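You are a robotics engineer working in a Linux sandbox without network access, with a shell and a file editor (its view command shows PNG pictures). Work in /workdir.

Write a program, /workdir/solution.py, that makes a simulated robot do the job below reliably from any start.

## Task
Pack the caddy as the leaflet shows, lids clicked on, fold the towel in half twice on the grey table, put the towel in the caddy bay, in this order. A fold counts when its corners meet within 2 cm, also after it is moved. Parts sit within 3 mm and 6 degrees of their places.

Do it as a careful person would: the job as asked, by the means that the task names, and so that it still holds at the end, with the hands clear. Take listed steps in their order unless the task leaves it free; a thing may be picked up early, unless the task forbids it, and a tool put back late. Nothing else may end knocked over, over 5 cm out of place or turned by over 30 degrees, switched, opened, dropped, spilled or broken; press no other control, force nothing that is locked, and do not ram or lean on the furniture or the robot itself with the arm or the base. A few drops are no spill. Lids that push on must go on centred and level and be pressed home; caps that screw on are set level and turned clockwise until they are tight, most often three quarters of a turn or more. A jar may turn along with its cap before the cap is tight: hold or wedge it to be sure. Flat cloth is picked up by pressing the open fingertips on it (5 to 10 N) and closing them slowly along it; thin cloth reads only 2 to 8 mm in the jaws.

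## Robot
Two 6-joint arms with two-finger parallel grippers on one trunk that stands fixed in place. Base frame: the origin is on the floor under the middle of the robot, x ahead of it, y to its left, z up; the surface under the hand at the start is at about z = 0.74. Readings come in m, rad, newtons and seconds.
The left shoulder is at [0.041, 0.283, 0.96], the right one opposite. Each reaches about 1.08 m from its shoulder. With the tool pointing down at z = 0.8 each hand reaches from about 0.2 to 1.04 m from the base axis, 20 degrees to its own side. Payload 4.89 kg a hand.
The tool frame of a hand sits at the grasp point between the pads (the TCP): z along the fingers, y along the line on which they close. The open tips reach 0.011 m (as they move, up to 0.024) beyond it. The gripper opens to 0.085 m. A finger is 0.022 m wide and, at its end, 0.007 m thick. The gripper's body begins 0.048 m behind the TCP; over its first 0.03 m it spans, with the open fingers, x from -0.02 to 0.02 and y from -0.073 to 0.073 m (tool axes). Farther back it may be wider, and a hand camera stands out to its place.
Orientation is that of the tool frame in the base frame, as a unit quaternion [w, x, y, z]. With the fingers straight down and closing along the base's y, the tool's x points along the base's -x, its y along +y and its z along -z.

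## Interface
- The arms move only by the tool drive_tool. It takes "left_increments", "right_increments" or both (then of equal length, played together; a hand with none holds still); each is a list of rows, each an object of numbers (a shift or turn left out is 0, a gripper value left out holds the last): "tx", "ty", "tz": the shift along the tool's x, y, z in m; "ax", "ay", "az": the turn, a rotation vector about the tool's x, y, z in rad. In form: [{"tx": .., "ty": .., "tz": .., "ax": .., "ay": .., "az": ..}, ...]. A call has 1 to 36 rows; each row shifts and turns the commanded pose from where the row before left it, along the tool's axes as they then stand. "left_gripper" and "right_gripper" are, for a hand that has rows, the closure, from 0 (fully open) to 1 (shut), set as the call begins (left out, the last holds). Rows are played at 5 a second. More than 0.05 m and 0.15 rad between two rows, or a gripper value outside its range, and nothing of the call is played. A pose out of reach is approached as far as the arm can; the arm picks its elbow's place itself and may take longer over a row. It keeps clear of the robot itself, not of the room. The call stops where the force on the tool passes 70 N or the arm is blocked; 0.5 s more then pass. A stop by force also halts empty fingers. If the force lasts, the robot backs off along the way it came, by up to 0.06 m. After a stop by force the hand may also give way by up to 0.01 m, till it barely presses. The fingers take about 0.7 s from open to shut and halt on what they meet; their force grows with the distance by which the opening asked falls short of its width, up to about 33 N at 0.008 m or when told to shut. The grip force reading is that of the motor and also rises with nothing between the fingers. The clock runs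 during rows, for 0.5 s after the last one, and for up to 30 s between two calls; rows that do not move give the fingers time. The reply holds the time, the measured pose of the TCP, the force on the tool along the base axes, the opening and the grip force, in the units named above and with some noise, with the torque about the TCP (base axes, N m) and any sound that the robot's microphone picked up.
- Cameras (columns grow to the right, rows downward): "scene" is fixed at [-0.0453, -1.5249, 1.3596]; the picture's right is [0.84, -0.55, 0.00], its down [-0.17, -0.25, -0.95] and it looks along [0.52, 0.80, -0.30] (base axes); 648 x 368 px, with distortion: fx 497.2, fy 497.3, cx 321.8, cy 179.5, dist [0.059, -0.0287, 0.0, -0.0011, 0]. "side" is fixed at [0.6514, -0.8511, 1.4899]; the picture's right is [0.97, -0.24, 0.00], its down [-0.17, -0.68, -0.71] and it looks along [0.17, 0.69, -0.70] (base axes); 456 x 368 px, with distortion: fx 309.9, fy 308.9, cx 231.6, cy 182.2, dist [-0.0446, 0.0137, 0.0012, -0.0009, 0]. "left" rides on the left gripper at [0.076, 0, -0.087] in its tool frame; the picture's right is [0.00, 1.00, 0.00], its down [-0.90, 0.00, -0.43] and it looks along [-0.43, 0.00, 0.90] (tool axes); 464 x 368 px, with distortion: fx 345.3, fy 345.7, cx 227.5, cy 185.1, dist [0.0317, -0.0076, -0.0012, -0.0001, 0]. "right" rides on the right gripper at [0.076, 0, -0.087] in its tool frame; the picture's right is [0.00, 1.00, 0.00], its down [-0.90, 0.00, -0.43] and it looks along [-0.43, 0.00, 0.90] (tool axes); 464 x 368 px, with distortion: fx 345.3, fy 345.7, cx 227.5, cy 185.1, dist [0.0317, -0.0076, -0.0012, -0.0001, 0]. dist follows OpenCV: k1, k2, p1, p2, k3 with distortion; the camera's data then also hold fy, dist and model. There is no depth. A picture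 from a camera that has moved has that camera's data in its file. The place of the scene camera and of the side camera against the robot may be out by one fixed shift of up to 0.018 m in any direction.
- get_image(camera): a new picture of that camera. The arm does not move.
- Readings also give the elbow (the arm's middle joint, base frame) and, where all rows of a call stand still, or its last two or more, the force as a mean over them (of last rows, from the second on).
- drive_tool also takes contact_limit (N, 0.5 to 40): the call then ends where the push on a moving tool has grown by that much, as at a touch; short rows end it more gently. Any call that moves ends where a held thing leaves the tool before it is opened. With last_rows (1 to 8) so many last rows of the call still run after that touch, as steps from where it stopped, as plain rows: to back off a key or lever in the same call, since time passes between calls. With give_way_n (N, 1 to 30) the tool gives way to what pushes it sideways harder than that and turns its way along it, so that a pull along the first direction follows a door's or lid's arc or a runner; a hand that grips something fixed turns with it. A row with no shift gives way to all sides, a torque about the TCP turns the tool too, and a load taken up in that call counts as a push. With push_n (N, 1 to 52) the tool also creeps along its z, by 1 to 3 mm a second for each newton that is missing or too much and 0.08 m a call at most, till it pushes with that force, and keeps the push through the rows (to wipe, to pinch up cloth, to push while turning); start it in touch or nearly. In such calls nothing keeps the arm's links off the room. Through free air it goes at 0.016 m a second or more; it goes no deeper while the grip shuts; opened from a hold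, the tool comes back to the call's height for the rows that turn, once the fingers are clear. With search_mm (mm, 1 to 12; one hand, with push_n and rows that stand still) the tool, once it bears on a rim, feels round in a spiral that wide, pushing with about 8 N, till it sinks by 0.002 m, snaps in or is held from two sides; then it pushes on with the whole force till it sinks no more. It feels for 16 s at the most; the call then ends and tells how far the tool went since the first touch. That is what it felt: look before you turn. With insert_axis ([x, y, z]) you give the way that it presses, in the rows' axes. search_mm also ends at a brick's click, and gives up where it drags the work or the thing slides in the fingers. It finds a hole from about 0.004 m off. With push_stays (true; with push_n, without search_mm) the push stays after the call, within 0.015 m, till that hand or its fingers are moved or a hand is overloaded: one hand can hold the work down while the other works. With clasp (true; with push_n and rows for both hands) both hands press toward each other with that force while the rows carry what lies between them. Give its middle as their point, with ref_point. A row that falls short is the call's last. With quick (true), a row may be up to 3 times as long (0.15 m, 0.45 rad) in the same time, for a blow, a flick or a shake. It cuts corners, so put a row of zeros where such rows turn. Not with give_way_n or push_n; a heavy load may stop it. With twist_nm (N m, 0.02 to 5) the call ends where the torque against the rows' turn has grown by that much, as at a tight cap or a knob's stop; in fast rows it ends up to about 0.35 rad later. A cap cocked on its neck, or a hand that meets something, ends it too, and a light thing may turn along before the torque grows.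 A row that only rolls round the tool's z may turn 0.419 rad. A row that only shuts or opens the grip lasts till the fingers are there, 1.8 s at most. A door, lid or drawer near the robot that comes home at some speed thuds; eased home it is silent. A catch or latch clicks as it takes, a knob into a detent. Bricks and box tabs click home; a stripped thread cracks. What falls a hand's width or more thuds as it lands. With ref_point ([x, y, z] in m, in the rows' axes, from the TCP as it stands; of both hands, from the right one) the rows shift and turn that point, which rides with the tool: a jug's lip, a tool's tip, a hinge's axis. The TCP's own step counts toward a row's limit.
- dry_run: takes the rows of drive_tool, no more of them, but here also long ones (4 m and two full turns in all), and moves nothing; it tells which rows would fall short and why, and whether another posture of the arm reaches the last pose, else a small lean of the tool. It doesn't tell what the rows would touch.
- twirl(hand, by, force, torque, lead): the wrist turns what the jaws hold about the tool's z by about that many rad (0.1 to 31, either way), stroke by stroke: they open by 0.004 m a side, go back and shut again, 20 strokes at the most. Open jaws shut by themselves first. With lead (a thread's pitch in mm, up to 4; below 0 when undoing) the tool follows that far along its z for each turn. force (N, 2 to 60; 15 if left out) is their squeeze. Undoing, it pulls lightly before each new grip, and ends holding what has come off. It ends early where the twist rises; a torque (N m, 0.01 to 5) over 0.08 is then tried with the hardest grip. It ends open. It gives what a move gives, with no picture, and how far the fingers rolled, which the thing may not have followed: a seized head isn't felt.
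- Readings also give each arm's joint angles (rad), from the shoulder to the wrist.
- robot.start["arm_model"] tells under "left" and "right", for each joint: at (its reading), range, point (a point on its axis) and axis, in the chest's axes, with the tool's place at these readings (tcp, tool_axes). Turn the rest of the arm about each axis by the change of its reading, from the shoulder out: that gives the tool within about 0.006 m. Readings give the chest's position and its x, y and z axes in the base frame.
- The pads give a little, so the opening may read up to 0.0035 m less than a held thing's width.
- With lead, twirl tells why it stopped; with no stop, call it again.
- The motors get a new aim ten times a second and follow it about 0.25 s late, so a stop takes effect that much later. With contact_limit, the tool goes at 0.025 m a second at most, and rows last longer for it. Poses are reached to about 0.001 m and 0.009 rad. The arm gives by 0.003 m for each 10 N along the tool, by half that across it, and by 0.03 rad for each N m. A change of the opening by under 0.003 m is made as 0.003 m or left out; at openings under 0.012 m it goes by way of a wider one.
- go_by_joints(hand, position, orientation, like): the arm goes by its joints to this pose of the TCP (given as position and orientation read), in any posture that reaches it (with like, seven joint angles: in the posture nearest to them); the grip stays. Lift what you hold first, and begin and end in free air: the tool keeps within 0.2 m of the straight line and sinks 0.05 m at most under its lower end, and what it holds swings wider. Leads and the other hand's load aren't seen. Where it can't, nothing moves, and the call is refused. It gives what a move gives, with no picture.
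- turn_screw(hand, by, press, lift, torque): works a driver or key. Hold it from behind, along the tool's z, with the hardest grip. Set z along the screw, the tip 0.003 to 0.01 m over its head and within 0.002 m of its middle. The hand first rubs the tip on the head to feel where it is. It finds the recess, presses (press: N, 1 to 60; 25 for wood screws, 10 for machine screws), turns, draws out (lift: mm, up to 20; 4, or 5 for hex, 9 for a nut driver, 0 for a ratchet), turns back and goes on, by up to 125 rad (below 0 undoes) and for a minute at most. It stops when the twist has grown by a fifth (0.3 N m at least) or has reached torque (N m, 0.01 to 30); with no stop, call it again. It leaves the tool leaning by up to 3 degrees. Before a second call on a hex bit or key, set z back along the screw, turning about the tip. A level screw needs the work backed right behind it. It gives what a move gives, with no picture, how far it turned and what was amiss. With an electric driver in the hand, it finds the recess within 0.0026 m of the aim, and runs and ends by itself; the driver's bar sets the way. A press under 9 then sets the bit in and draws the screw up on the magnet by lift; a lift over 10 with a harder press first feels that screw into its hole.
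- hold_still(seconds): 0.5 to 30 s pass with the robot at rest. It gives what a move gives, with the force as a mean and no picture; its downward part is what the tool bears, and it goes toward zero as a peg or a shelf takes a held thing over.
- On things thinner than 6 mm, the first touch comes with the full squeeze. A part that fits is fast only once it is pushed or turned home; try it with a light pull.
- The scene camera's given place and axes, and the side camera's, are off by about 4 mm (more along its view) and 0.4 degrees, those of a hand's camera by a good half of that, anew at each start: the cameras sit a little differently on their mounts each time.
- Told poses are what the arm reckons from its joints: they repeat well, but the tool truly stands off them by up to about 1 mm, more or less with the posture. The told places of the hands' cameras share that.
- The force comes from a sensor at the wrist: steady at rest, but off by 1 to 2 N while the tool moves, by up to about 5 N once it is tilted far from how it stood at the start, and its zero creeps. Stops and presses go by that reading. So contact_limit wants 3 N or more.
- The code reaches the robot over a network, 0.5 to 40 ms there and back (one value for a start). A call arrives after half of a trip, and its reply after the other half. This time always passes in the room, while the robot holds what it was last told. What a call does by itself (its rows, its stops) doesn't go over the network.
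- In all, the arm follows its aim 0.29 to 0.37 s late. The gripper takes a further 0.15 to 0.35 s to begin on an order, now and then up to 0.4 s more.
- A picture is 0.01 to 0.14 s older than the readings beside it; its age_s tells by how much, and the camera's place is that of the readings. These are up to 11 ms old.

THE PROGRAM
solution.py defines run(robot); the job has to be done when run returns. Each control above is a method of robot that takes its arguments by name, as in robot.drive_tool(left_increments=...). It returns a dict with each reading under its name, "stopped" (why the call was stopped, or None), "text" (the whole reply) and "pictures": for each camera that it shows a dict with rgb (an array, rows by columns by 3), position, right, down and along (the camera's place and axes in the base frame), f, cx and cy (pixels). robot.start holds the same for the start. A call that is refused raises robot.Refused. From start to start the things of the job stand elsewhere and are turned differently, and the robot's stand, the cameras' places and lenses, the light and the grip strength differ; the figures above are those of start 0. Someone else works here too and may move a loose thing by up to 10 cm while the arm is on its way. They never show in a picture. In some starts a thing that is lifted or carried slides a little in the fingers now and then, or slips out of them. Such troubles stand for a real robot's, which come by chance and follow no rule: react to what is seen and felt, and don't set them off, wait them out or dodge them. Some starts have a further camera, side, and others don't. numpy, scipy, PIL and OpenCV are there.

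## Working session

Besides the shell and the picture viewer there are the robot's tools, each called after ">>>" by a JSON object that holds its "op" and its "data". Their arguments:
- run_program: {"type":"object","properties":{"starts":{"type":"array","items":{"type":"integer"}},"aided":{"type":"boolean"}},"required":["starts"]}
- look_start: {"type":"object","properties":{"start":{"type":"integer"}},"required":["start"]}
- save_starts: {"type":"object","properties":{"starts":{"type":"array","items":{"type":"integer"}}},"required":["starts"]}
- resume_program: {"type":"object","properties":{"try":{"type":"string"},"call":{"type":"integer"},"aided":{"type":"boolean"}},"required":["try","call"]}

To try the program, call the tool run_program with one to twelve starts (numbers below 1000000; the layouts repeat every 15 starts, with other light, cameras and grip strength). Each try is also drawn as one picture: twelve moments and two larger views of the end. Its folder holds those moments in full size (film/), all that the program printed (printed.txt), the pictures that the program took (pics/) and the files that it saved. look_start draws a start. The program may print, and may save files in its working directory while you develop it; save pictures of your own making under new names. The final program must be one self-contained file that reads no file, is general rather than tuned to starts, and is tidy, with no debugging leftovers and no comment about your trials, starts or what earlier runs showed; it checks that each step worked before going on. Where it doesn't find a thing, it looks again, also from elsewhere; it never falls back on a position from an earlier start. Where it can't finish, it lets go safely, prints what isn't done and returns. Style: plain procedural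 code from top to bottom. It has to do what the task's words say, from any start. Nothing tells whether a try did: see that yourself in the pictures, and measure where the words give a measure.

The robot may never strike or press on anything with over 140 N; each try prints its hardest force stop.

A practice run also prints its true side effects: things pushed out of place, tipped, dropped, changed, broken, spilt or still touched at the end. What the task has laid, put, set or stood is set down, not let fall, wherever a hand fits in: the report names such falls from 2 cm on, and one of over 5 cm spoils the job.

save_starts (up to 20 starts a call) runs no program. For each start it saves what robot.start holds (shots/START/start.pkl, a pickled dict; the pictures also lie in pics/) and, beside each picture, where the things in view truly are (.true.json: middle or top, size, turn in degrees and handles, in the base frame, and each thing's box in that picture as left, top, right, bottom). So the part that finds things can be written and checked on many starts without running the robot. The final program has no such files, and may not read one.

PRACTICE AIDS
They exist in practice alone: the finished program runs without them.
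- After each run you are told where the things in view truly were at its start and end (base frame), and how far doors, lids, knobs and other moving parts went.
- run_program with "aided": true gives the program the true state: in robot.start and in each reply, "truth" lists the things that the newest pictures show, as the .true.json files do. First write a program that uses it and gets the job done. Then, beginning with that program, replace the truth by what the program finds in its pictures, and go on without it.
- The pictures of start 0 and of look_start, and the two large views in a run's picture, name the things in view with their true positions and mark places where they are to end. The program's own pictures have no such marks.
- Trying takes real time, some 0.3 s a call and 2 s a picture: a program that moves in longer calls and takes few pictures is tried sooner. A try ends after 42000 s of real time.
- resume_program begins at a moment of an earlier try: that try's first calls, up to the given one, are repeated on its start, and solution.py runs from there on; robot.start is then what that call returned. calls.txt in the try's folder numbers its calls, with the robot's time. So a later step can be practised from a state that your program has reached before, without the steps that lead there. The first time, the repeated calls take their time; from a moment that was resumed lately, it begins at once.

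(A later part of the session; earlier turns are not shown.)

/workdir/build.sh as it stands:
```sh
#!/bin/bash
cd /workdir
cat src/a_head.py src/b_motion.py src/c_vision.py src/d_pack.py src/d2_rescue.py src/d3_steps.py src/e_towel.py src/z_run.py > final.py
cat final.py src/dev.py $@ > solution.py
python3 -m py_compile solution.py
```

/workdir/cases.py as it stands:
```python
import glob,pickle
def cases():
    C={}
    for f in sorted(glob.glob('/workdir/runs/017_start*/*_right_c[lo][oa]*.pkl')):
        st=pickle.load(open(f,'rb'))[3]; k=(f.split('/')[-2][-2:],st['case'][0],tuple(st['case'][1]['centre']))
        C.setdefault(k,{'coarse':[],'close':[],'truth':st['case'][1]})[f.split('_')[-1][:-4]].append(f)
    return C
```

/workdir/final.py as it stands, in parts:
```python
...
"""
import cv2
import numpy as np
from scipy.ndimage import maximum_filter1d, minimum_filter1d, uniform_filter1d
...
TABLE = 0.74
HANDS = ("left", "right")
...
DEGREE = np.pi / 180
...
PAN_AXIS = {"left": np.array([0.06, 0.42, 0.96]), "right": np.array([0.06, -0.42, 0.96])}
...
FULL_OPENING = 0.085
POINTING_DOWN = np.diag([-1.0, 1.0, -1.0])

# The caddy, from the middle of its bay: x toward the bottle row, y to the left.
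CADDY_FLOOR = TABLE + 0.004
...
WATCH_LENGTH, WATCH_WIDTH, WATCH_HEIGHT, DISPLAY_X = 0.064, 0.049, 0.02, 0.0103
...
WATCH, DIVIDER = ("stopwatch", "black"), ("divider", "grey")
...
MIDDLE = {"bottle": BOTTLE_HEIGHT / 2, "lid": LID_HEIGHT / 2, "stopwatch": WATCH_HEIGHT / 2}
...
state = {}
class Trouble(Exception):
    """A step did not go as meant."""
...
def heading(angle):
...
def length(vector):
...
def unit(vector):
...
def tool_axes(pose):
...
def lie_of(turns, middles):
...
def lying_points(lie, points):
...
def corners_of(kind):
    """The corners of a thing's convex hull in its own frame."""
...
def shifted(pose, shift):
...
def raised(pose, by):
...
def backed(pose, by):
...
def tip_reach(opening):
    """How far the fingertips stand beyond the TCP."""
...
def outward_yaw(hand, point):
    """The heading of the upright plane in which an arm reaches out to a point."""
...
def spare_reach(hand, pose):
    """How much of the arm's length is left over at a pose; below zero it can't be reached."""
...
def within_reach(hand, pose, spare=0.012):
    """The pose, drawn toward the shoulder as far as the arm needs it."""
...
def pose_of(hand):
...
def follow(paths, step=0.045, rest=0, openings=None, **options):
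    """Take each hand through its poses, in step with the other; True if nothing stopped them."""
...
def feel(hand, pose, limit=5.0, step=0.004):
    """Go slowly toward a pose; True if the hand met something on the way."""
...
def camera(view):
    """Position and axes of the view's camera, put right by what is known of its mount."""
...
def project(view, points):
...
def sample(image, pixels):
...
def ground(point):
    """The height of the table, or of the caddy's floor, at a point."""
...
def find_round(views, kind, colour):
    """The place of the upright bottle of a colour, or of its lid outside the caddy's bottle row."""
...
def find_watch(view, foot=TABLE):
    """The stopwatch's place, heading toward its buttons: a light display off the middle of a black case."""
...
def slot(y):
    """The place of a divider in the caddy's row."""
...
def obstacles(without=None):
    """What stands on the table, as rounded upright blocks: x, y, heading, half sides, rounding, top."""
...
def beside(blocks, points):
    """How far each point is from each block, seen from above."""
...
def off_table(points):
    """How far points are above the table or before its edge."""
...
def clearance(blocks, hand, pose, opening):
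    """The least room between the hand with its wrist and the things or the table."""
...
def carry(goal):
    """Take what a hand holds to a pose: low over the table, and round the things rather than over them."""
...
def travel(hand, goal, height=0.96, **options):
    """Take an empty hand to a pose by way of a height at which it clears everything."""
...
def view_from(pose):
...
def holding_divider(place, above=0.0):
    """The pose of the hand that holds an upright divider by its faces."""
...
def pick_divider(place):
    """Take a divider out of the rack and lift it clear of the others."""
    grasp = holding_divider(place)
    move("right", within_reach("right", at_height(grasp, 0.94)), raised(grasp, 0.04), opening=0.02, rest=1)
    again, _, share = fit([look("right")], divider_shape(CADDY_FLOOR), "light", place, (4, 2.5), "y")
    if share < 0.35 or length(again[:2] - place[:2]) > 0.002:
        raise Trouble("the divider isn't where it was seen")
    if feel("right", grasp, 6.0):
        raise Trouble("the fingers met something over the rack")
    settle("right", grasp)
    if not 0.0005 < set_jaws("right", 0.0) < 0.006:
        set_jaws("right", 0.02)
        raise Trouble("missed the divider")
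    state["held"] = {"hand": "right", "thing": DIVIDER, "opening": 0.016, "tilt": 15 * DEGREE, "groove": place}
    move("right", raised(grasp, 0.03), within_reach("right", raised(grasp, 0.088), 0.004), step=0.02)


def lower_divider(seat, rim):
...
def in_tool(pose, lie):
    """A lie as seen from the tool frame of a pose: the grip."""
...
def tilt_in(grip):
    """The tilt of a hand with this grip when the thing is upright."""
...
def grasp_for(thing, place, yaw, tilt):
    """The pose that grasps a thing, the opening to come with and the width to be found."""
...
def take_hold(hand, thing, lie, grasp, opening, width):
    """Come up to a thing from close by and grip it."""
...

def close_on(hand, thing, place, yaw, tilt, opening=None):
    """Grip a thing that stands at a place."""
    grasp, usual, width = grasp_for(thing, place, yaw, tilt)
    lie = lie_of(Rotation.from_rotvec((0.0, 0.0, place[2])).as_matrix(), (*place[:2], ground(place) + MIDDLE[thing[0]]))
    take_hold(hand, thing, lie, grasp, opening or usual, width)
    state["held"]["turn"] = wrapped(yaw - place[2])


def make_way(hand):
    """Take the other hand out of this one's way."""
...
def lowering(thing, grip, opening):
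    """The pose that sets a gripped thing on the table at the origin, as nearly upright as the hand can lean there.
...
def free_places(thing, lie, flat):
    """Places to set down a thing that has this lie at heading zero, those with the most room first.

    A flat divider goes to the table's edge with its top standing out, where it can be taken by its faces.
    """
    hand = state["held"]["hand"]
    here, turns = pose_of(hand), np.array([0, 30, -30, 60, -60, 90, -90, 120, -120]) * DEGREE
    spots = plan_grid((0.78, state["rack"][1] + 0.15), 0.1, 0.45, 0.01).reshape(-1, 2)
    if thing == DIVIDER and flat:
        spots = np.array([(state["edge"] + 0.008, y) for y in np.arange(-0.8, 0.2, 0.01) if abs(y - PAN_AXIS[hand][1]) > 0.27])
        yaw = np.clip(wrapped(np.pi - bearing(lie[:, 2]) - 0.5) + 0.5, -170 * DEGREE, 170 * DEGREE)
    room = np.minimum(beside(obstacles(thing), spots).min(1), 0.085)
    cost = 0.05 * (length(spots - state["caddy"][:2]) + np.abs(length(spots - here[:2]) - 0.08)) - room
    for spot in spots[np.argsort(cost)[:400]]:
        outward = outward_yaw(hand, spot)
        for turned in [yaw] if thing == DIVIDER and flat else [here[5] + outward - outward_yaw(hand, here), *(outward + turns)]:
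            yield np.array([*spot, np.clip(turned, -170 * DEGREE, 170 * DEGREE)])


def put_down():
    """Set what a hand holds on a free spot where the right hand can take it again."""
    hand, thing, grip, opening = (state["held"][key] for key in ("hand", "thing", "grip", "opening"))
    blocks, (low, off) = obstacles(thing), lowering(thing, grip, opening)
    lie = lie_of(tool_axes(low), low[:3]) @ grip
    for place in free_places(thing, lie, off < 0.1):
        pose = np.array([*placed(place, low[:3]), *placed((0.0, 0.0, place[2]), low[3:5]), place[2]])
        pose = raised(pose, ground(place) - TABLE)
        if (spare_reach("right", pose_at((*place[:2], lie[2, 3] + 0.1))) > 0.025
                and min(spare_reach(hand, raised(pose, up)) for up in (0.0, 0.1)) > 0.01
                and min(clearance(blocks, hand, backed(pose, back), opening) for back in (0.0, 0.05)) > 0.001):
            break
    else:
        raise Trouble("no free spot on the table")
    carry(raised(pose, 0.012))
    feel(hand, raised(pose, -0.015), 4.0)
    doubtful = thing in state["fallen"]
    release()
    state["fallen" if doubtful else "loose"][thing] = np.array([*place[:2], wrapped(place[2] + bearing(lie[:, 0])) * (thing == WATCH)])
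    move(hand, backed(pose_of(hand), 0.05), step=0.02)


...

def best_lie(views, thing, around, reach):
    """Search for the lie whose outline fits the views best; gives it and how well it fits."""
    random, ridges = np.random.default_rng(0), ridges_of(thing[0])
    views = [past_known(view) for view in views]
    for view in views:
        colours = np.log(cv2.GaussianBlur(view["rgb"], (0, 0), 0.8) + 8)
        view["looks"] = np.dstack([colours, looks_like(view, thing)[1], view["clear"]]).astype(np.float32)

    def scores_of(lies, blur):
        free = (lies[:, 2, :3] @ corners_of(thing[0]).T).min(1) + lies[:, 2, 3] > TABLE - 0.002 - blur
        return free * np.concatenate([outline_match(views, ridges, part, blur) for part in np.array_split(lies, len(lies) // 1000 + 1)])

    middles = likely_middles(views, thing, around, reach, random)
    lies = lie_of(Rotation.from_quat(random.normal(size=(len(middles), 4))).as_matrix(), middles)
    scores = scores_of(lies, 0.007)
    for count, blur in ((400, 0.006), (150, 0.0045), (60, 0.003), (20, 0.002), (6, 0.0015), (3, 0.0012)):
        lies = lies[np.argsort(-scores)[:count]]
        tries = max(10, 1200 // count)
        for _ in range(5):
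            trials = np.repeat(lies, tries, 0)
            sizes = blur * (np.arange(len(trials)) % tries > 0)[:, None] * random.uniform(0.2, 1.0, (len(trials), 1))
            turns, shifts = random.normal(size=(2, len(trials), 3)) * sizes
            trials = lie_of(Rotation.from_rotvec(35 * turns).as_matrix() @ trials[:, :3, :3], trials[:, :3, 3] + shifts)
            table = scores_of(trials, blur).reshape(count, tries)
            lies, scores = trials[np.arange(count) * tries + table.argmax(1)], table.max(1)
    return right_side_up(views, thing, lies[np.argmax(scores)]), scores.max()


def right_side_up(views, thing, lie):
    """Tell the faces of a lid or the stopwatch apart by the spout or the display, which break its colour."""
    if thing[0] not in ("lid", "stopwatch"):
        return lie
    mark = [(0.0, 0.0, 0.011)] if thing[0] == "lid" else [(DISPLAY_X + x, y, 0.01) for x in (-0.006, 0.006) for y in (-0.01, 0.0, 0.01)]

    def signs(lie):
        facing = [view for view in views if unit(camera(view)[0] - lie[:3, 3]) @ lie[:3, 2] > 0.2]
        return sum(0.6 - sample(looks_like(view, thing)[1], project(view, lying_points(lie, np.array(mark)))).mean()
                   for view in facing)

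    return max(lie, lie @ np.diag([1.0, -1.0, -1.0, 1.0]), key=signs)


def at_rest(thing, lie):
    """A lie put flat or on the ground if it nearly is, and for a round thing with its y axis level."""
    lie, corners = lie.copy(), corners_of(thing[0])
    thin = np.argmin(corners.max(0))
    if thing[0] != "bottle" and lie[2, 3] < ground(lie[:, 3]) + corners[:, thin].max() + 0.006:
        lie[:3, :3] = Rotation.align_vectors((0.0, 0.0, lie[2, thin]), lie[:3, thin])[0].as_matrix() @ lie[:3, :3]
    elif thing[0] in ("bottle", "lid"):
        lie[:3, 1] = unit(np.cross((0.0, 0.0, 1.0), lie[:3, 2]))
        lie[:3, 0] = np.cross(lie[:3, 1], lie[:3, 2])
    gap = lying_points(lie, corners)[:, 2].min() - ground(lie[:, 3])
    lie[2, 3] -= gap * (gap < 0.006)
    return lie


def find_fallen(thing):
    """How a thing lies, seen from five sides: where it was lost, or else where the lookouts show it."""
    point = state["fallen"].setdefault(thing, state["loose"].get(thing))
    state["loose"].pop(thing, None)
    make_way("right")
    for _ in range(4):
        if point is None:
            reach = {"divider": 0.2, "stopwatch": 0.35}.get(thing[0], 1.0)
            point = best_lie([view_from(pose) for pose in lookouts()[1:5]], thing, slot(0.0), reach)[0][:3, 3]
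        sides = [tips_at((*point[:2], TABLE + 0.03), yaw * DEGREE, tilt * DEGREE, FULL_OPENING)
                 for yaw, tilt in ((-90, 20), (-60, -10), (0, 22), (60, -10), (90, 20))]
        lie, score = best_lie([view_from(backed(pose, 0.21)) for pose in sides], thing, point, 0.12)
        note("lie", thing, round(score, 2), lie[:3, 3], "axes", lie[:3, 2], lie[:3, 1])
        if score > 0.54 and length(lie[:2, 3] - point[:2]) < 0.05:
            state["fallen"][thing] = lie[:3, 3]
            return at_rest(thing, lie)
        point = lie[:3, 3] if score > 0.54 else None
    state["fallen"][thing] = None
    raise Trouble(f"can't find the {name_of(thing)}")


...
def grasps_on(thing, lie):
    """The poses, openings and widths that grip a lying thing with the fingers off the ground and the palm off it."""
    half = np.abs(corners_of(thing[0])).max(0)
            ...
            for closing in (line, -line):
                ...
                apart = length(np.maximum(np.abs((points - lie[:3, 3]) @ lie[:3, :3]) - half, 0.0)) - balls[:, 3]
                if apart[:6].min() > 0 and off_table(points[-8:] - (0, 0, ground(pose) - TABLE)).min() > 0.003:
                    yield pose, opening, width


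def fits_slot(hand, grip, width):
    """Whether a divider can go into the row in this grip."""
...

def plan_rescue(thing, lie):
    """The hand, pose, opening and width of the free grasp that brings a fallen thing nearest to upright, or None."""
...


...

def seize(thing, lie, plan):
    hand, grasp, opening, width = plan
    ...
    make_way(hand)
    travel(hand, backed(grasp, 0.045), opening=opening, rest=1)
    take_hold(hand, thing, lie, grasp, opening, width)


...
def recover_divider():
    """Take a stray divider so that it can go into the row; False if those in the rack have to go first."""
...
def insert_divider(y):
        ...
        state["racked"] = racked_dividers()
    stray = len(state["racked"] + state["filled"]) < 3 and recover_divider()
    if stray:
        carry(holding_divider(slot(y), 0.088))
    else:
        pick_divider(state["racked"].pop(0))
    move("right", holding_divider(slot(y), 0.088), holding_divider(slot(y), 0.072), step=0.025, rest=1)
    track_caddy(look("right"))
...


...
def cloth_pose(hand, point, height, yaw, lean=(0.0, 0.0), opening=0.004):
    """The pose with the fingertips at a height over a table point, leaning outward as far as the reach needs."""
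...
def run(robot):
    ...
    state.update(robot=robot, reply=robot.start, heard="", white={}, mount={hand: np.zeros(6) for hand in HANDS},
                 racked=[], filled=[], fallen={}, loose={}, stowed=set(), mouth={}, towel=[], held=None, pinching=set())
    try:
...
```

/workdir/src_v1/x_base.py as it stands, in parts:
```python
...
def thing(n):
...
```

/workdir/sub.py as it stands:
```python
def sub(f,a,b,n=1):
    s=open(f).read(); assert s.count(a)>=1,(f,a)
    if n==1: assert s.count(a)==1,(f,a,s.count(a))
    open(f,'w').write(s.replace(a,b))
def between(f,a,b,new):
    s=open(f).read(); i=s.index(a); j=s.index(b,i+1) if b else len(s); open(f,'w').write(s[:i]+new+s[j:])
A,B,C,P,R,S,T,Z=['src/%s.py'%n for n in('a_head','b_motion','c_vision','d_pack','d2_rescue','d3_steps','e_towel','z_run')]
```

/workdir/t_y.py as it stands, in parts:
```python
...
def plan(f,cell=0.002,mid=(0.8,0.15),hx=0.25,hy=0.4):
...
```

View /workdir/v/a.png

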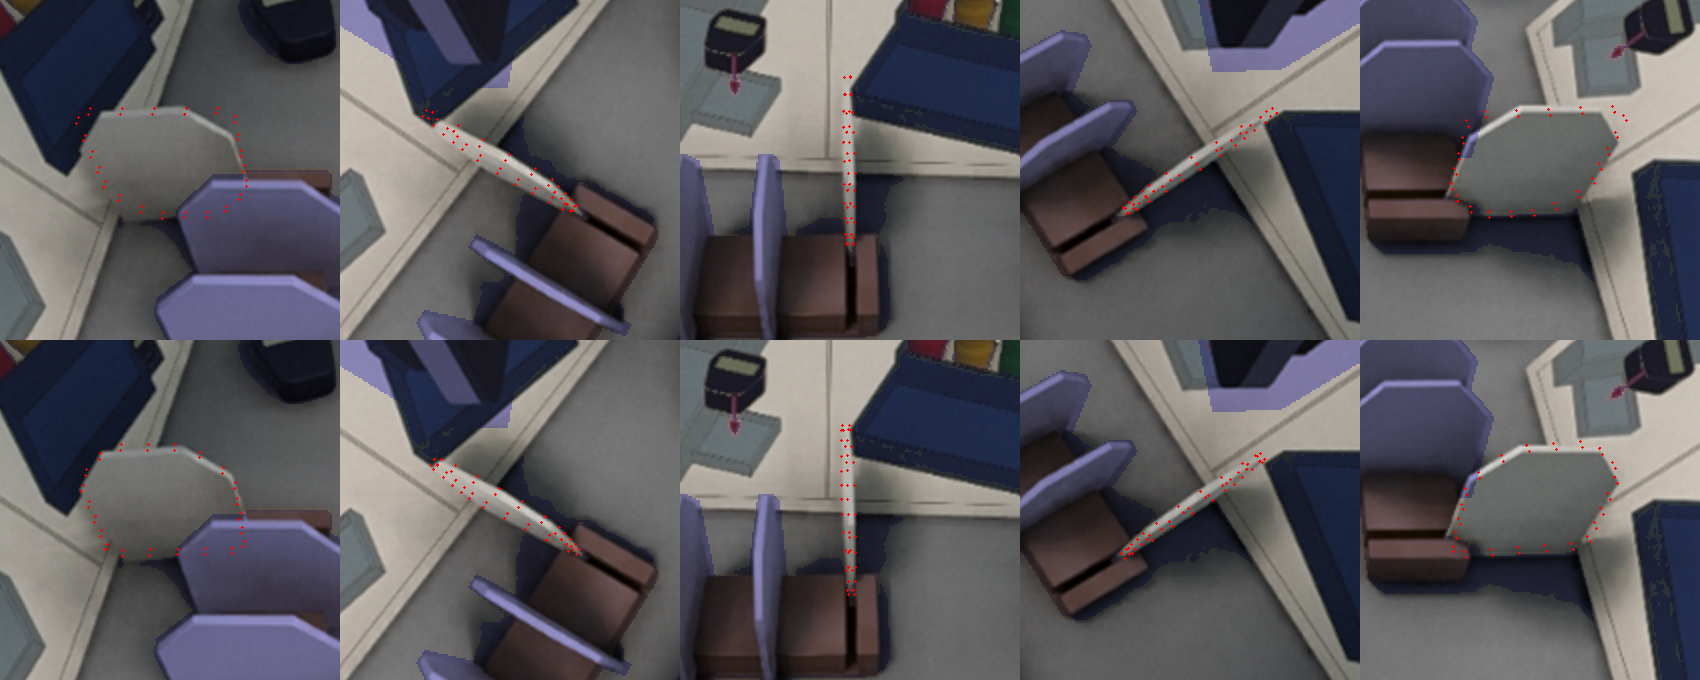

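```bash
cd /workdir && cat > e4.py <<'EOF'
from sub import *
sub(R,'''        lies = lies[np.argsort(-scores)[:count]]
''','''        lies = lies[np.argsort(-scores)[:count]]
        if count <= 20:
            lies = np.array([max(lie, lie @ UPSIDE_DOWN, key=lambda way: top_signs(views, thing, way)) for lie in lies])
''')
sub(R,'    return right_side_up(views, thing, lies[np.argmax(scores)]), scores.max()','    return lies[np.argmax(scores)], scores.max()')
between(R,'def right_side_up','def at_rest','')
sub(R,'def best_lie(','''def top_signs(views, thing, lie):
    """How plainly the views show what marks a thing's top: a spout, a display or two bevelled corners."""
    if thing[0] == "bottle":
        return 0.0
    marks = {"lid": [(0.0, 0.0, 0.011)], "divider": [(-0.027, 0.0, 0.033), (0.027, 0.0, 0.033)],
             "stopwatch": [(DISPLAY_X + x, y, 0.01) for x in (-0.006, 0.006) for y in (-0.01, 0.0, 0.01)]}[thing[0]]
    signs = 0.0
    for view in views:
        facing = unit(camera(view)[0] - lie[:3, 3]) @ lie[:3, :3]
        looks = sample(view["looks"], project(view, lying_points(lie, np.array([(0.0, 0.0, 0.0), *marks]))))
        if thing == DIVIDER:
            signs += abs(facing[1]) * (np.minimum(length(looks[1:, :3] - looks[0, :3]), 0.4) - 0.2) @ looks[1:, 4]
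        elif facing[2] > 0.2:
            signs += 0.6 - looks[1:, 3].mean()
    return signs


def best_lie(''')
sub(A,'POINTING_DOWN = np.diag([-1.0, 1.0, -1.0])\n','POINTING_DOWN = np.diag([-1.0, 1.0, -1.0])\nUPSIDE_DOWN = np.diag([1.0, -1.0, -1.0, 1.0])\n')
sub(R,'def find_fallen(','''def seen_upright(views, thing, lie):
    """The place of a bottle or the stopwatch if it is also seen to stand as usual about where its lie is."""
    places = []
    if thing[0] == "bottle":
        places = [find_round(views, *thing)]
    elif thing == WATCH and lie[2, 3] < ground(lie[:, 3]) + WATCH_HEIGHT:
        places = [find_watch(view, ground(lie[:, 3])) for view in views[1::2]]
    return next((place for place in places if place is not None and length(place[:2] - lie[:2, 3]) < 0.008), None)


def find_fallen(''')
sub(R,'''        lie, score = best_lie([view_from(backed(pose, 0.21)) for pose in sides], thing, point, 0.12)
''','''        views = [view_from(backed(pose, 0.21)) for pose in sides]
        lie, score = best_lie(views, thing, point, 0.12)
        place = seen_upright(views, thing, lie)
        if place is not None:
            return upright_lie(thing, place)
''')
sub(P,'''def close_on(hand, thing, place, yaw, tilt, opening=None):
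    """Grip a thing that stands at a place."""
    grasp, usual, width = grasp_for(thing, place, yaw, tilt)
    lie = lie_of(Rotation.from_rotvec((0.0, 0.0, place[2])).as_matrix(), (*place[:2], ground(place) + MIDDLE[thing[0]]))
    take_hold(hand, thing, lie, grasp, opening or usual, width)
''','''def upright_lie(thing, place):
    return lie_of(Rotation.from_euler("z", place[2]).as_matrix(), (*place[:2], ground(place) + MIDDLE[thing[0]]))


def close_on(hand, thing, place, yaw, tilt, opening=None):
    """Grip a thing that stands at a place."""
    grasp, usual, width = grasp_for(thing, place, yaw, tilt)
    take_hold(hand, thing, upright_lie(thing, place), grasp, opening or usual, width)
''')
sub(R,'''                if apart[:6].min() > 0 and off_table(points[-8:] - (0, 0, ground(pose) - TABLE)).min() > 0.003:
                    yield pose, opening, width
''','''                sunk = 0.0035 - off_table(points[-8:] - (0, 0, ground(pose) - TABLE)).min()
                if apart[:6].min() > 0 and sunk < 0.0025:
                    yield raised(pose, max(sunk, 0.0)), opening, width
''')
between(R,'def plan_rescue','def seize','''def free_grasps(thing, grasps):
    """Those grasps for which a hand has the reach and the room, each with that hand and what it has to spare."""
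    blocks = obstacles(thing)
    for pose, opening, width in grasps:
        for hand in ["right"] if thing == DIVIDER else HANDS:
            spare = min(spare_reach(hand, way) for way in (pose, backed(pose, 0.045), raised(pose, 0.05)))
            if spare > 0.005 and abs(pose[5]) < 170 * DEGREE:
                room = min(clearance(blocks, hand, backed(pose, back), opening) for back in (0.0, 0.025, 0.05))
                if room > 0.0005:
                    yield hand, pose, opening, width, spare, room


def plan_rescue(thing, lie):
    """The hand, pose, opening and width of the free grasp that brings a fallen thing nearest to upright, or None."""
    plans = []
    for hand, pose, opening, width, spare, room in free_grasps(thing, grasps_on(thing, lie)):
        grip, tilt = in_tool(pose, lie), length(pose[3:5])
        direct = thing == DIVIDER and fits_slot(hand, grip, width)
        if direct or tilt < 70 * DEGREE:
            low, off = lowering(thing, grip, opening)
            topples = max(0.0, off - (3 if thing[0] == "bottle" else 45) * DEGREE)
            turns = abs(tilt_in(grip)) - 4.0 if direct else off + 4 * topples + length(low[3:5])
            cost = (turns + tilt + 0.25 * abs(pose[5] - outward_yaw(hand, pose)) + 0.2 * (hand == "left")
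                    + 40 * max(0.0, 0.016 - spare) + 80 * max(0.0, 0.01 - room) + 0.5 * (width > 0.0635)
                    + 30 * (thing[0] != "bottle") * (grip[2, 3] - tip_reach(width))
                    + sum(length(pose - failed) < 0.3 for failed in state["failed"]))
            plans.append((cost, hand, pose, opening, width))
    return min(plans, key=lambda plan: plan[0])[1:] if plans else None


def plan_drag(thing, lie):
    """The shortest free way along the ground to where a thing can be gripped; else a way toward open space."""
    blocks, corners = obstacles(thing), lying_points(lie, corners_of(thing[0]))
    grasps = [grasp for grasp in grasps_on(thing, lie) if length(grasp[0][3:5]) < 25 * DEGREE]
    grasps, ways = grasps[::len(grasps) // 16 + 1], []
    for far, angle in product((0.02, 0.04, 0.06, 0.09, 0.12), range(0, 360, 20)):
        shift = np.array([*(far * heading(angle * DEGREE)), 0.0])
        gaps = np.array([beside(blocks, corners + share * shift).min(1) for share in np.linspace(0.0, 1.0, 9)])
        if gaps[1:].min() > min(gaps[0].min(), 0.0) - 0.002 and (corners + shift)[:, 0].min() > state["edge"]:
            rooms = [grasp[-1] for grasp in free_grasps(thing, [(shifted(pose, shift), *rest) for pose, *rest in grasps])]
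            if max(rooms, default=0.0) > 0.005:
                return shift
            ways.append((np.minimum(gaps[-1], 0.03).mean() - 0.1 * abs(lie[0, 3] + shift[0] - 0.78), shift))
    return max(ways, key=lambda way: way[0], default=(0.0, np.array([-0.02, 0.0, 0.0])))[1]


def drag(thing, lie):
    """Slide a thing that can't be gripped where it lies, with the shut fingers on its top."""
    blocks, shift, hand = obstacles(thing), plan_drag(thing, lie), "right" if lie[1, 3] < 0.1 else "left"
    poses = [cloth_pose(hand, lie[:, 3], lie[2, 3] - TABLE, yaw * DEGREE, opening=0.0) for yaw in range(-90, 91, 30)]
    pose = max(poses, key=lambda pose: min(clearance(blocks, hand, shifted(raised(pose, 0.01), way), 0.0)
                                           for way in (0 * shift, shift)))
    make_way(hand)
    travel(hand, raised(pose, 0.08), opening=0.0, rest=3)
    if feel(hand, raised(pose, -0.004), 4.0):
        follow({hand: [shifted(pose_of(hand), shift)]}, step=0.005, push_n=4)
        state["fallen"][thing] = lie[:3, 3] + shift


''')
sub(R,'''    travel(hand, backed(grasp, 0.045), opening=opening, rest=1)
    take_hold(hand, thing, lie, grasp, opening, width)
''','''    state["failed"].append(grasp)
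    travel(hand, backed(grasp, 0.045), opening=opening, rest=1)
    take_hold(hand, thing, lie, grasp, opening, width)
    state["failed"].clear()
''')
sub(A,'import cv2\n','from itertools import product\n\nimport cv2\n')
sub(Z,'racked=[],','racked=[], failed=[],')
sub(P,'''[(state["edge"] + 0.008, y) for y in np.arange(-0.8, 0.2, 0.01) if abs(y - PAN_AXIS[hand][1]) > 0.27])''','''[(state["edge"] + 0.008, y) for y in np.arange(-0.02, 0.2, 0.01)])''')
sub(P,'''    lie = lie_of(tool_axes(low), low[:3]) @ grip
    for place''','''    lie = lie_of(tool_axes(low), low[:3]) @ grip
    blocks[:, 6] += 0.014
    for place''')
sub(P,'''    """Take a divider out of the rack and lift it clear of the others."""''','''    """Take a divider out of the rack and lift it clear of the others; False if it doesn't stand right in its groove."""''')
sub(P,'''        raise Trouble("the divider isn't where it was seen")
''','''        state["fallen"][DIVIDER] = place
        return False
''')
sub(P,'''within_reach("right", raised(grasp, 0.088), 0.004), step=0.02)
''','''within_reach("right", raised(grasp, 0.088), 0.004), step=0.02)
    return True
''')
sub(S,'''    stray = len(state["racked"] + state["filled"]) < 3 and recover_divider()
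    if stray:
        carry(holding_divider(slot(y), 0.088))
    else:
        pick_divider(state["racked"].pop(0))
''','''    while True:
        stray = len(state["racked"] + state["filled"]) < 3 and recover_divider()
        if stray or pick_divider(state["racked"].pop(0)):
            break
    if stray:
        carry(holding_divider(slot(y), 0.088))
''')
EOF
python3 e4.py && ./build.sh && sed -i "s/R_=dict(state); lf=.*$/state['leaflet']=np.array([state['rack'][0]+.095,state['rack'][1]-.075,0])/" t_f.py && (python3 t_g.py 114,115,138,0,20,37,39,68,93,96,87,91,92,136,1,50; python3 t_f.py lid) > v/o1.txt & cd /workdir; sleep 3; python3 t_f.py divider; python3 t_f.py stopwatch; wait; cat v/o1.txt
```

```text
60 grey  | coarse 0.71 err [-2  2  2] tilt 43 (45) 2s | close 0.82 err [0 1 1] tilt 43 (45) 3s
61 grey  | coarse 0.52 err [-30 -16  55] tilt 140 (90) 2s | close 0.70 err [1 1 2] tilt 91 (90) 3s
64 grey  | coarse 0.86 err [-1  1  3] tilt 60 (58) 2s | close 0.86 err [0 1 1] tilt 55 (58) 3s
65 grey  | coarse 0.80 err [-2  0  2] tilt 157 (159) 2s | close 0.84 err [-1 -1  1] tilt 157 (159) 3s
66 grey  | coarse 0.80 err [-4  1  3] tilt 49 (49) 2s | close 0.83 err [0 0 1] tilt 48 (49) 3s
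67 grey  | coarse 0.80 err [-2  1  3] tilt 43 (42) 2s | close 0.83 err [-1  2  0] tilt 45 (42) 3s
68 grey  | coarse 0.64 err [-2 -1  4] tilt 17 (19) 2s | close 0.78 err [ 0 -1  2] tilt 20 (19) 3s
69 grey  | coarse 0.74 err [ -5   9 -19] tilt 155 (133) 2s | close 0.83 err [-1 -1  1] tilt 132 (133) 3s
70 grey  | coarse 0.82 err [-1  0  0] tilt 46 (45) 2s | close 0.80 err [-1  1  2] tilt 45 (45) 3s
61 black  | coarse 0.69 err [ 7  0 10] tilt 88 (90) 3s | close 0.73 err [0 1 1] tilt 92 (90) 3s
62 black  | coarse 0.72 err [ 243 -101   19] tilt 102 (180) 3s | close 0.62 err [ 0 -1  1] tilt 171 (180) 3s
64 black  | coarse 0.55 err [-2 -6 19] tilt 65 (90) 3s | close 0.70 err [0 0 0] tilt 87 (90) 3s
65 black  | coarse 0.58 err [-11 323  10] tilt 85 (13) 3s | close 0.62 err [0 0 1] tilt 26 (13) 3s
67 black  | coarse 0.47 err [203 196  14] tilt 118 (180) 3s | close 0.62 err [-1  1  1] tilt 178 (180) 3s
68 black  | coarse 0.69 err [ 3 -4 16] tilt 63 (90) 3s | close 0.70 err [ 0 -1  1] tilt 92 (90) 4s
69 black  | coarse 0.68 err [ 137 -168   11] tilt 110 (0) 3s | close 0.62 err [ 0 -2  1] tilt 4 (0) 3s
70 black  | coarse 0.54 err [191 199  33] tilt 114 (0) 3s | close 0.61 err [ 0 -2  3] tilt 23 (0) 3s
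71 black  | coarse 0.58 err [128 236  61] tilt 113 (14) 3s | close 0.64 err [0 1 1] tilt 16 (14) 4s
114 81 divider was 0.56 now 0.65 err [2 0 9] tilt 87 (90) [1.039, -0.317, 0.772] up None 3s
115 81 divider was 0.63 now 0.71 err [1 1 2] tilt 89 (90) [1.039, -0.317, 0.772] up None 3s
138 83 divider was 0.60 now 0.63 err [1 0 2] tilt 0 (4) [1.012, -0.445, 0.78] up None 3s
0 72 divider was 0.85 now 0.86 err [1 0 1] tilt 48 (47) [0.853, -0.403, 0.817] up None 3s
20 74 divider was 0.68 now 0.66 err [ 1 -2  1] tilt 87 (90) [0.932, -0.362, 0.772] up None 3s
37 75 divider was 0.68 now 0.70 err [-1 -1  1] tilt 87 (90) [1.015, -0.285, 0.742] up None 3s
39 75 divider was 0.68 now 0.69 err [0 0 1] tilt 87 (90) [0.996, -0.251, 0.742] up None 3s
68 77 divider was 0.84 now 0.85 err [-1  0  1] tilt 43 (45) [0.861, -0.399, 0.817] up None 3s
93 79 divider was 0.67 now 0.68 err [0 0 1] tilt 89 (90) [0.991, -0.349, 0.742] up None 3s
96 79 divider was 0.77 now 0.77 err [-1  0  1] tilt 89 (90) [0.604, -0.149, 0.742] up None 3s
87 78 stopwatch was 0.71 now 0.71 err [-1  0  1] tilt 176 (180) [0.703, -0.69, 0.75] up [None, None] 3s
91 78 stopwatch was 0.66 now 0.65 err [-1  1  3] tilt 147 (180) [0.74, -0.486, 0.754] up [None, None] 3s
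92 78 stopwatch was 0.65 now 0.65 err [-2 -1  6] tilt 161 (0) [0.724, -0.469, 0.754] up [array([ 0.7225, -0.4698, -1.8117]), array([ 0.723 , -0.4692, -1.812 ])] 3s
136 82 stopwatch was 0.67 now 0.67 err [1 0 1] tilt 3 (0) [0.766, -0.66, 0.75] up [array([ 0.766 , -0.6588, -0.6658]), None] 3s
1 72 lid was 0.94 now 0.94 err [0 1 1] tilt 0 (0) [0.887, -0.18, 0.757] up None 3s
50 75 lid was 0.93 now 0.94 err [-1  1  1] tilt 137 (136) [0.787, -0.208, 0.755] up None 3s
60 yellow  | coarse 0.67 err [-12   4   8] tilt 120 (135) 4s | close 0.84 err [-2  1  1] tilt 138 (135) 3s
61 yellow  | coarse 0.89 err [1 1 1] tilt 143 (136) 3s | close 0.88 err [0 1 3] tilt 138 (136) 3s
65 yellow  | coarse 0.90 err [-10   4  19] tilt 32 (136) 3s | close 0.93 err [-2  1  2] tilt 139 (136) 3s
66 orange  | coarse 0.55 err [ 1 -1  3] tilt 120 (136) 3s | close 0.68 err [ 0 -1  2] tilt 132 (136) 3s
67 orange  | coarse 0.82 err [-8  1 15] tilt 17 (136) 3s | close 0.90 err [-2  2  2] tilt 137 (136) 2s
68 red  | coarse 0.85 err [-9  1 17] tilt 4 (136) 3s | close 0.89 err [-2  1  1] tilt 137 (136) 3s
69 yellow  | coarse 0.80 err [-8 -8 16] tilt 40 (134) 4s | close 0.86 err [-1 -2  2] tilt 137 (134) 3s
70 green  | coarse 0.79 err [11 -3 14] tilt 41 (136) 3s | close 0.89 err [ 1 -1  0] tilt 138 (136) 3s
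71 orange  | coarse 0.84 err [-13   6  21] tilt 37 (136) 4s | close 0.67 err [-1 -3  3] tilt 125 (136) 3s
```

```bash
cd /workdir && ls && wc -l src/*.py && cat build.sh && cat src/dev.py
```

```text
__pycache__
build.sh
cases.py
cases19.py
e1.py
e2.py
e3.py
e4.py
emb.py
fake.py
final.py
geo.py
mont.py
off.py
pics
pk.py
runs
shots
solution.py
src
src_bak_019
src_bak_020
src_v1
start0
sub.py
t_acc.py
t_c.py
t_cm.py
t_e.py
t_f.py
t_g.py
t_h.py
t_h2.py
t_l.py
t_model.py
t_pack.py
t_pd.py
t_plan.py
t_r.py
t_s.py
t_towel.py
t_u.py
t_v.py
t_vis.py
t_w.py
t_x.py
t_y.py
t_z.py
tc.py
tl.sh
v
   213 src/a_head.py
   102 src/b_motion.py
   492 src/c_vision.py
   332 src/d2_rescue.py
    86 src/d3_steps.py
   626 src/d_pack.py
    88 src/dev.py
   457 src/e_towel.py
    19 src/x1.py
    23 src/x2.py
    71 src/x3.py
    36 src/x4.py
    11 src/x5.py
    84 src/x6.py
    21 src/x7.py
    29 src/x8.py
    17 src/x9.py
    62 src/x_base.py
     9 src/z_run.py
  2778 total
#!/bin/bash
cd /workdir
cat src/a_head.py src/b_motion.py src/c_vision.py src/d_pack.py src/d2_rescue.py src/d3_steps.py src/e_towel.py src/z_run.py > final.py
cat final.py src/dev.py $@ > solution.py
python3 -m py_compile solution.py


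# ======== development only
import pickle as _pk, time as _time, sys as _sys, builtins as _bi
np.set_printoptions(precision=4, suppress=True, linewidth=200)
_LOG=open('log.txt','w'); _N=[0,0]
def print(*a):
    t=state.get('reply',{}).get('t',0)
    s=' '.join(('%.4f'%x if isinstance(x,(float,np.floating)) else str(x)) for x in a).replace('np.float64','').replace('np.float32','')
    _LOG.write('[%6.1f c%d] %s\n'%(t,_N[1],s)); _LOG.flush()
    if s.startswith('Not done'): _bi.print(s)
note=print
def _stack(): 
    f=_sys._getframe(2); o=[]
    while f and f.f_code.co_name!='run':
        if f.f_code.co_name not in('w','attempt','move_hands','follow','drive','<lambda>','stow_next','pack'): o.append(f.f_code.co_name)
        f=f.f_back
    return '<'.join(o[:4])
class _R:
    def __init__(s,r): s.r=r; s.start=r.start; s.Refused=r.Refused
    def drive_tool(s,**k):
        _N[1]+=1; r=s.r.drive_tool(**k)
        ex=[l for l in r['text'].split('\n') if not l.startswith(('left','right','chest','t:'))]
        ex=[l[:260] for l in ex if 'changed by as much as was asked' not in l]
        if ex: state['reply']=r; print('   !',_stack(),ex)
        return r
    def get_image(s,camera):
        _N[1]+=1; r=s.r.get_image(camera=camera); _N[0]+=1
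        tag=_stack().split('<'); tag=tag[1] if tag[0]=='look' and len(tag)>1 else tag[0]
        st={k:v for k,v in state.items() if k not in('robot','reply')}
        _pk.dump((r['pictures'][camera],r.get('truth'),{k:v for k,v in state['reply'].items() if k not in('pictures','truth')},st),open('%03d_%s_%s.pkl'%(_N[1],camera,tag),'wb'))
        state['truth']=r.get('truth')
        return r
    def __getattr__(s,n): return getattr(s.r,n)
def _trace(n,show=True):
    f=globals()[n]
    def w(*a,**k):
        r=f(*a,**k)
        print(n,*[x for x in a if isinstance(x,(str,tuple,float))],'->',r if show else '')
        return r
    w.__name__=n; globals()[n]=w
for _n in ('find_caddy','find_rack','find_dividers','read_leaflet','pick','sight'): _trace(_n)
_cal=calibrate
def calibrate():
    _cal(); print('calibrated',state['caddy'],state['mount']['right']*1000,'edge',state['edge'])
_run=run
_pack=pack
def pack():
    tr=state['robot'].start.get('truth') or []
    for t in tr:
        if t['name']=='caddy bay': state['bay0']=np.array(t['top'][:2])
        if t['name']=='towel': state['tw']=t
    _pack(); print('PACKED')
def run(robot):
    t=_time.time()
    try: _run(_R(robot))
    except Exception:
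        import traceback; print(traceback.format_exc()); raise
    finally: print('wall',_time.time()-t)
_att=attempt
def attempt(step,*a,**k):
    try: return _att(step,*a,tries=3)
    except Trouble as t: print('GAVE UP',t)
BAYS=[[0.73,-0.37],[0.73,-0.416],[0.737,-0.403],[0.735,-0.448],[0.736,-0.449],[0.741,-0.31],[0.74,-0.318],[0.741,-0.36],[0.726,-0.389],[0.716,-0.497],[0.731,-0.341],[0.743,-0.307],[0.724,-0.372],[0.732,-0.45],[0.723,-0.309]]
def peek(tag,own=()):
    if 'truth' not in state['robot'].start: return
    idle=[h for h in HANDS if tips_of(h)[0]<0.6 and tips_of(h)[2]>0.95 and h not in state['pinching']]
    t=[]
    for cam in list(own)+idle[:1]+['scene']:
        _N[1]+=1; r=state['robot'].r.get_image(camera=cam)
        cv2.imwrite('%03d_%s_%s.png'%(_N[1],cam,tag.replace(' ','')),r['pictures'][cam]['rgb'][:,:,::-1] if cam=='scene' else r['pictures'][cam]['rgb'][::-1,::-1,::-1])
        t=[x for x in r['truth'] if x['name']=='towel']
        if t and (cam not in own or idle==[] and cam=='x' or cam==own[-1] and tag!='clasped'): break
    if t:
        c=np.array(t[0]['own_corners']); d=np.round(1000*length(c[:,None]-c)[np.triu_indices(4,1)]).astype(int)
        print('PEEK',tag,np.round(1000*(c-[0,0,TABLE])).astype(int).tolist(),'d',d.tolist(),'open',t[0]['lies_open'],'top',round(1000*(t[0]['top_z']-TABLE)),'tips',[np.round(1000*(tips_of(h)-[0,0,TABLE])).astype(int).tolist() for h in HANDS if h in state['pinching']])
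    else: print('PEEK',tag,'not seen')

_drv=drive
CAP=[1500]
def drive(*a,**k):
    if state['reply'].get('t',0)>CAP[0]: print('CAP reached'); raise SystemExit
    return _drv(*a,**k)
_dt=do_towel
def do_towel():
    CAP[0]=state['reply']['t']+440
    try: _dt()
    except SystemExit: pass
```

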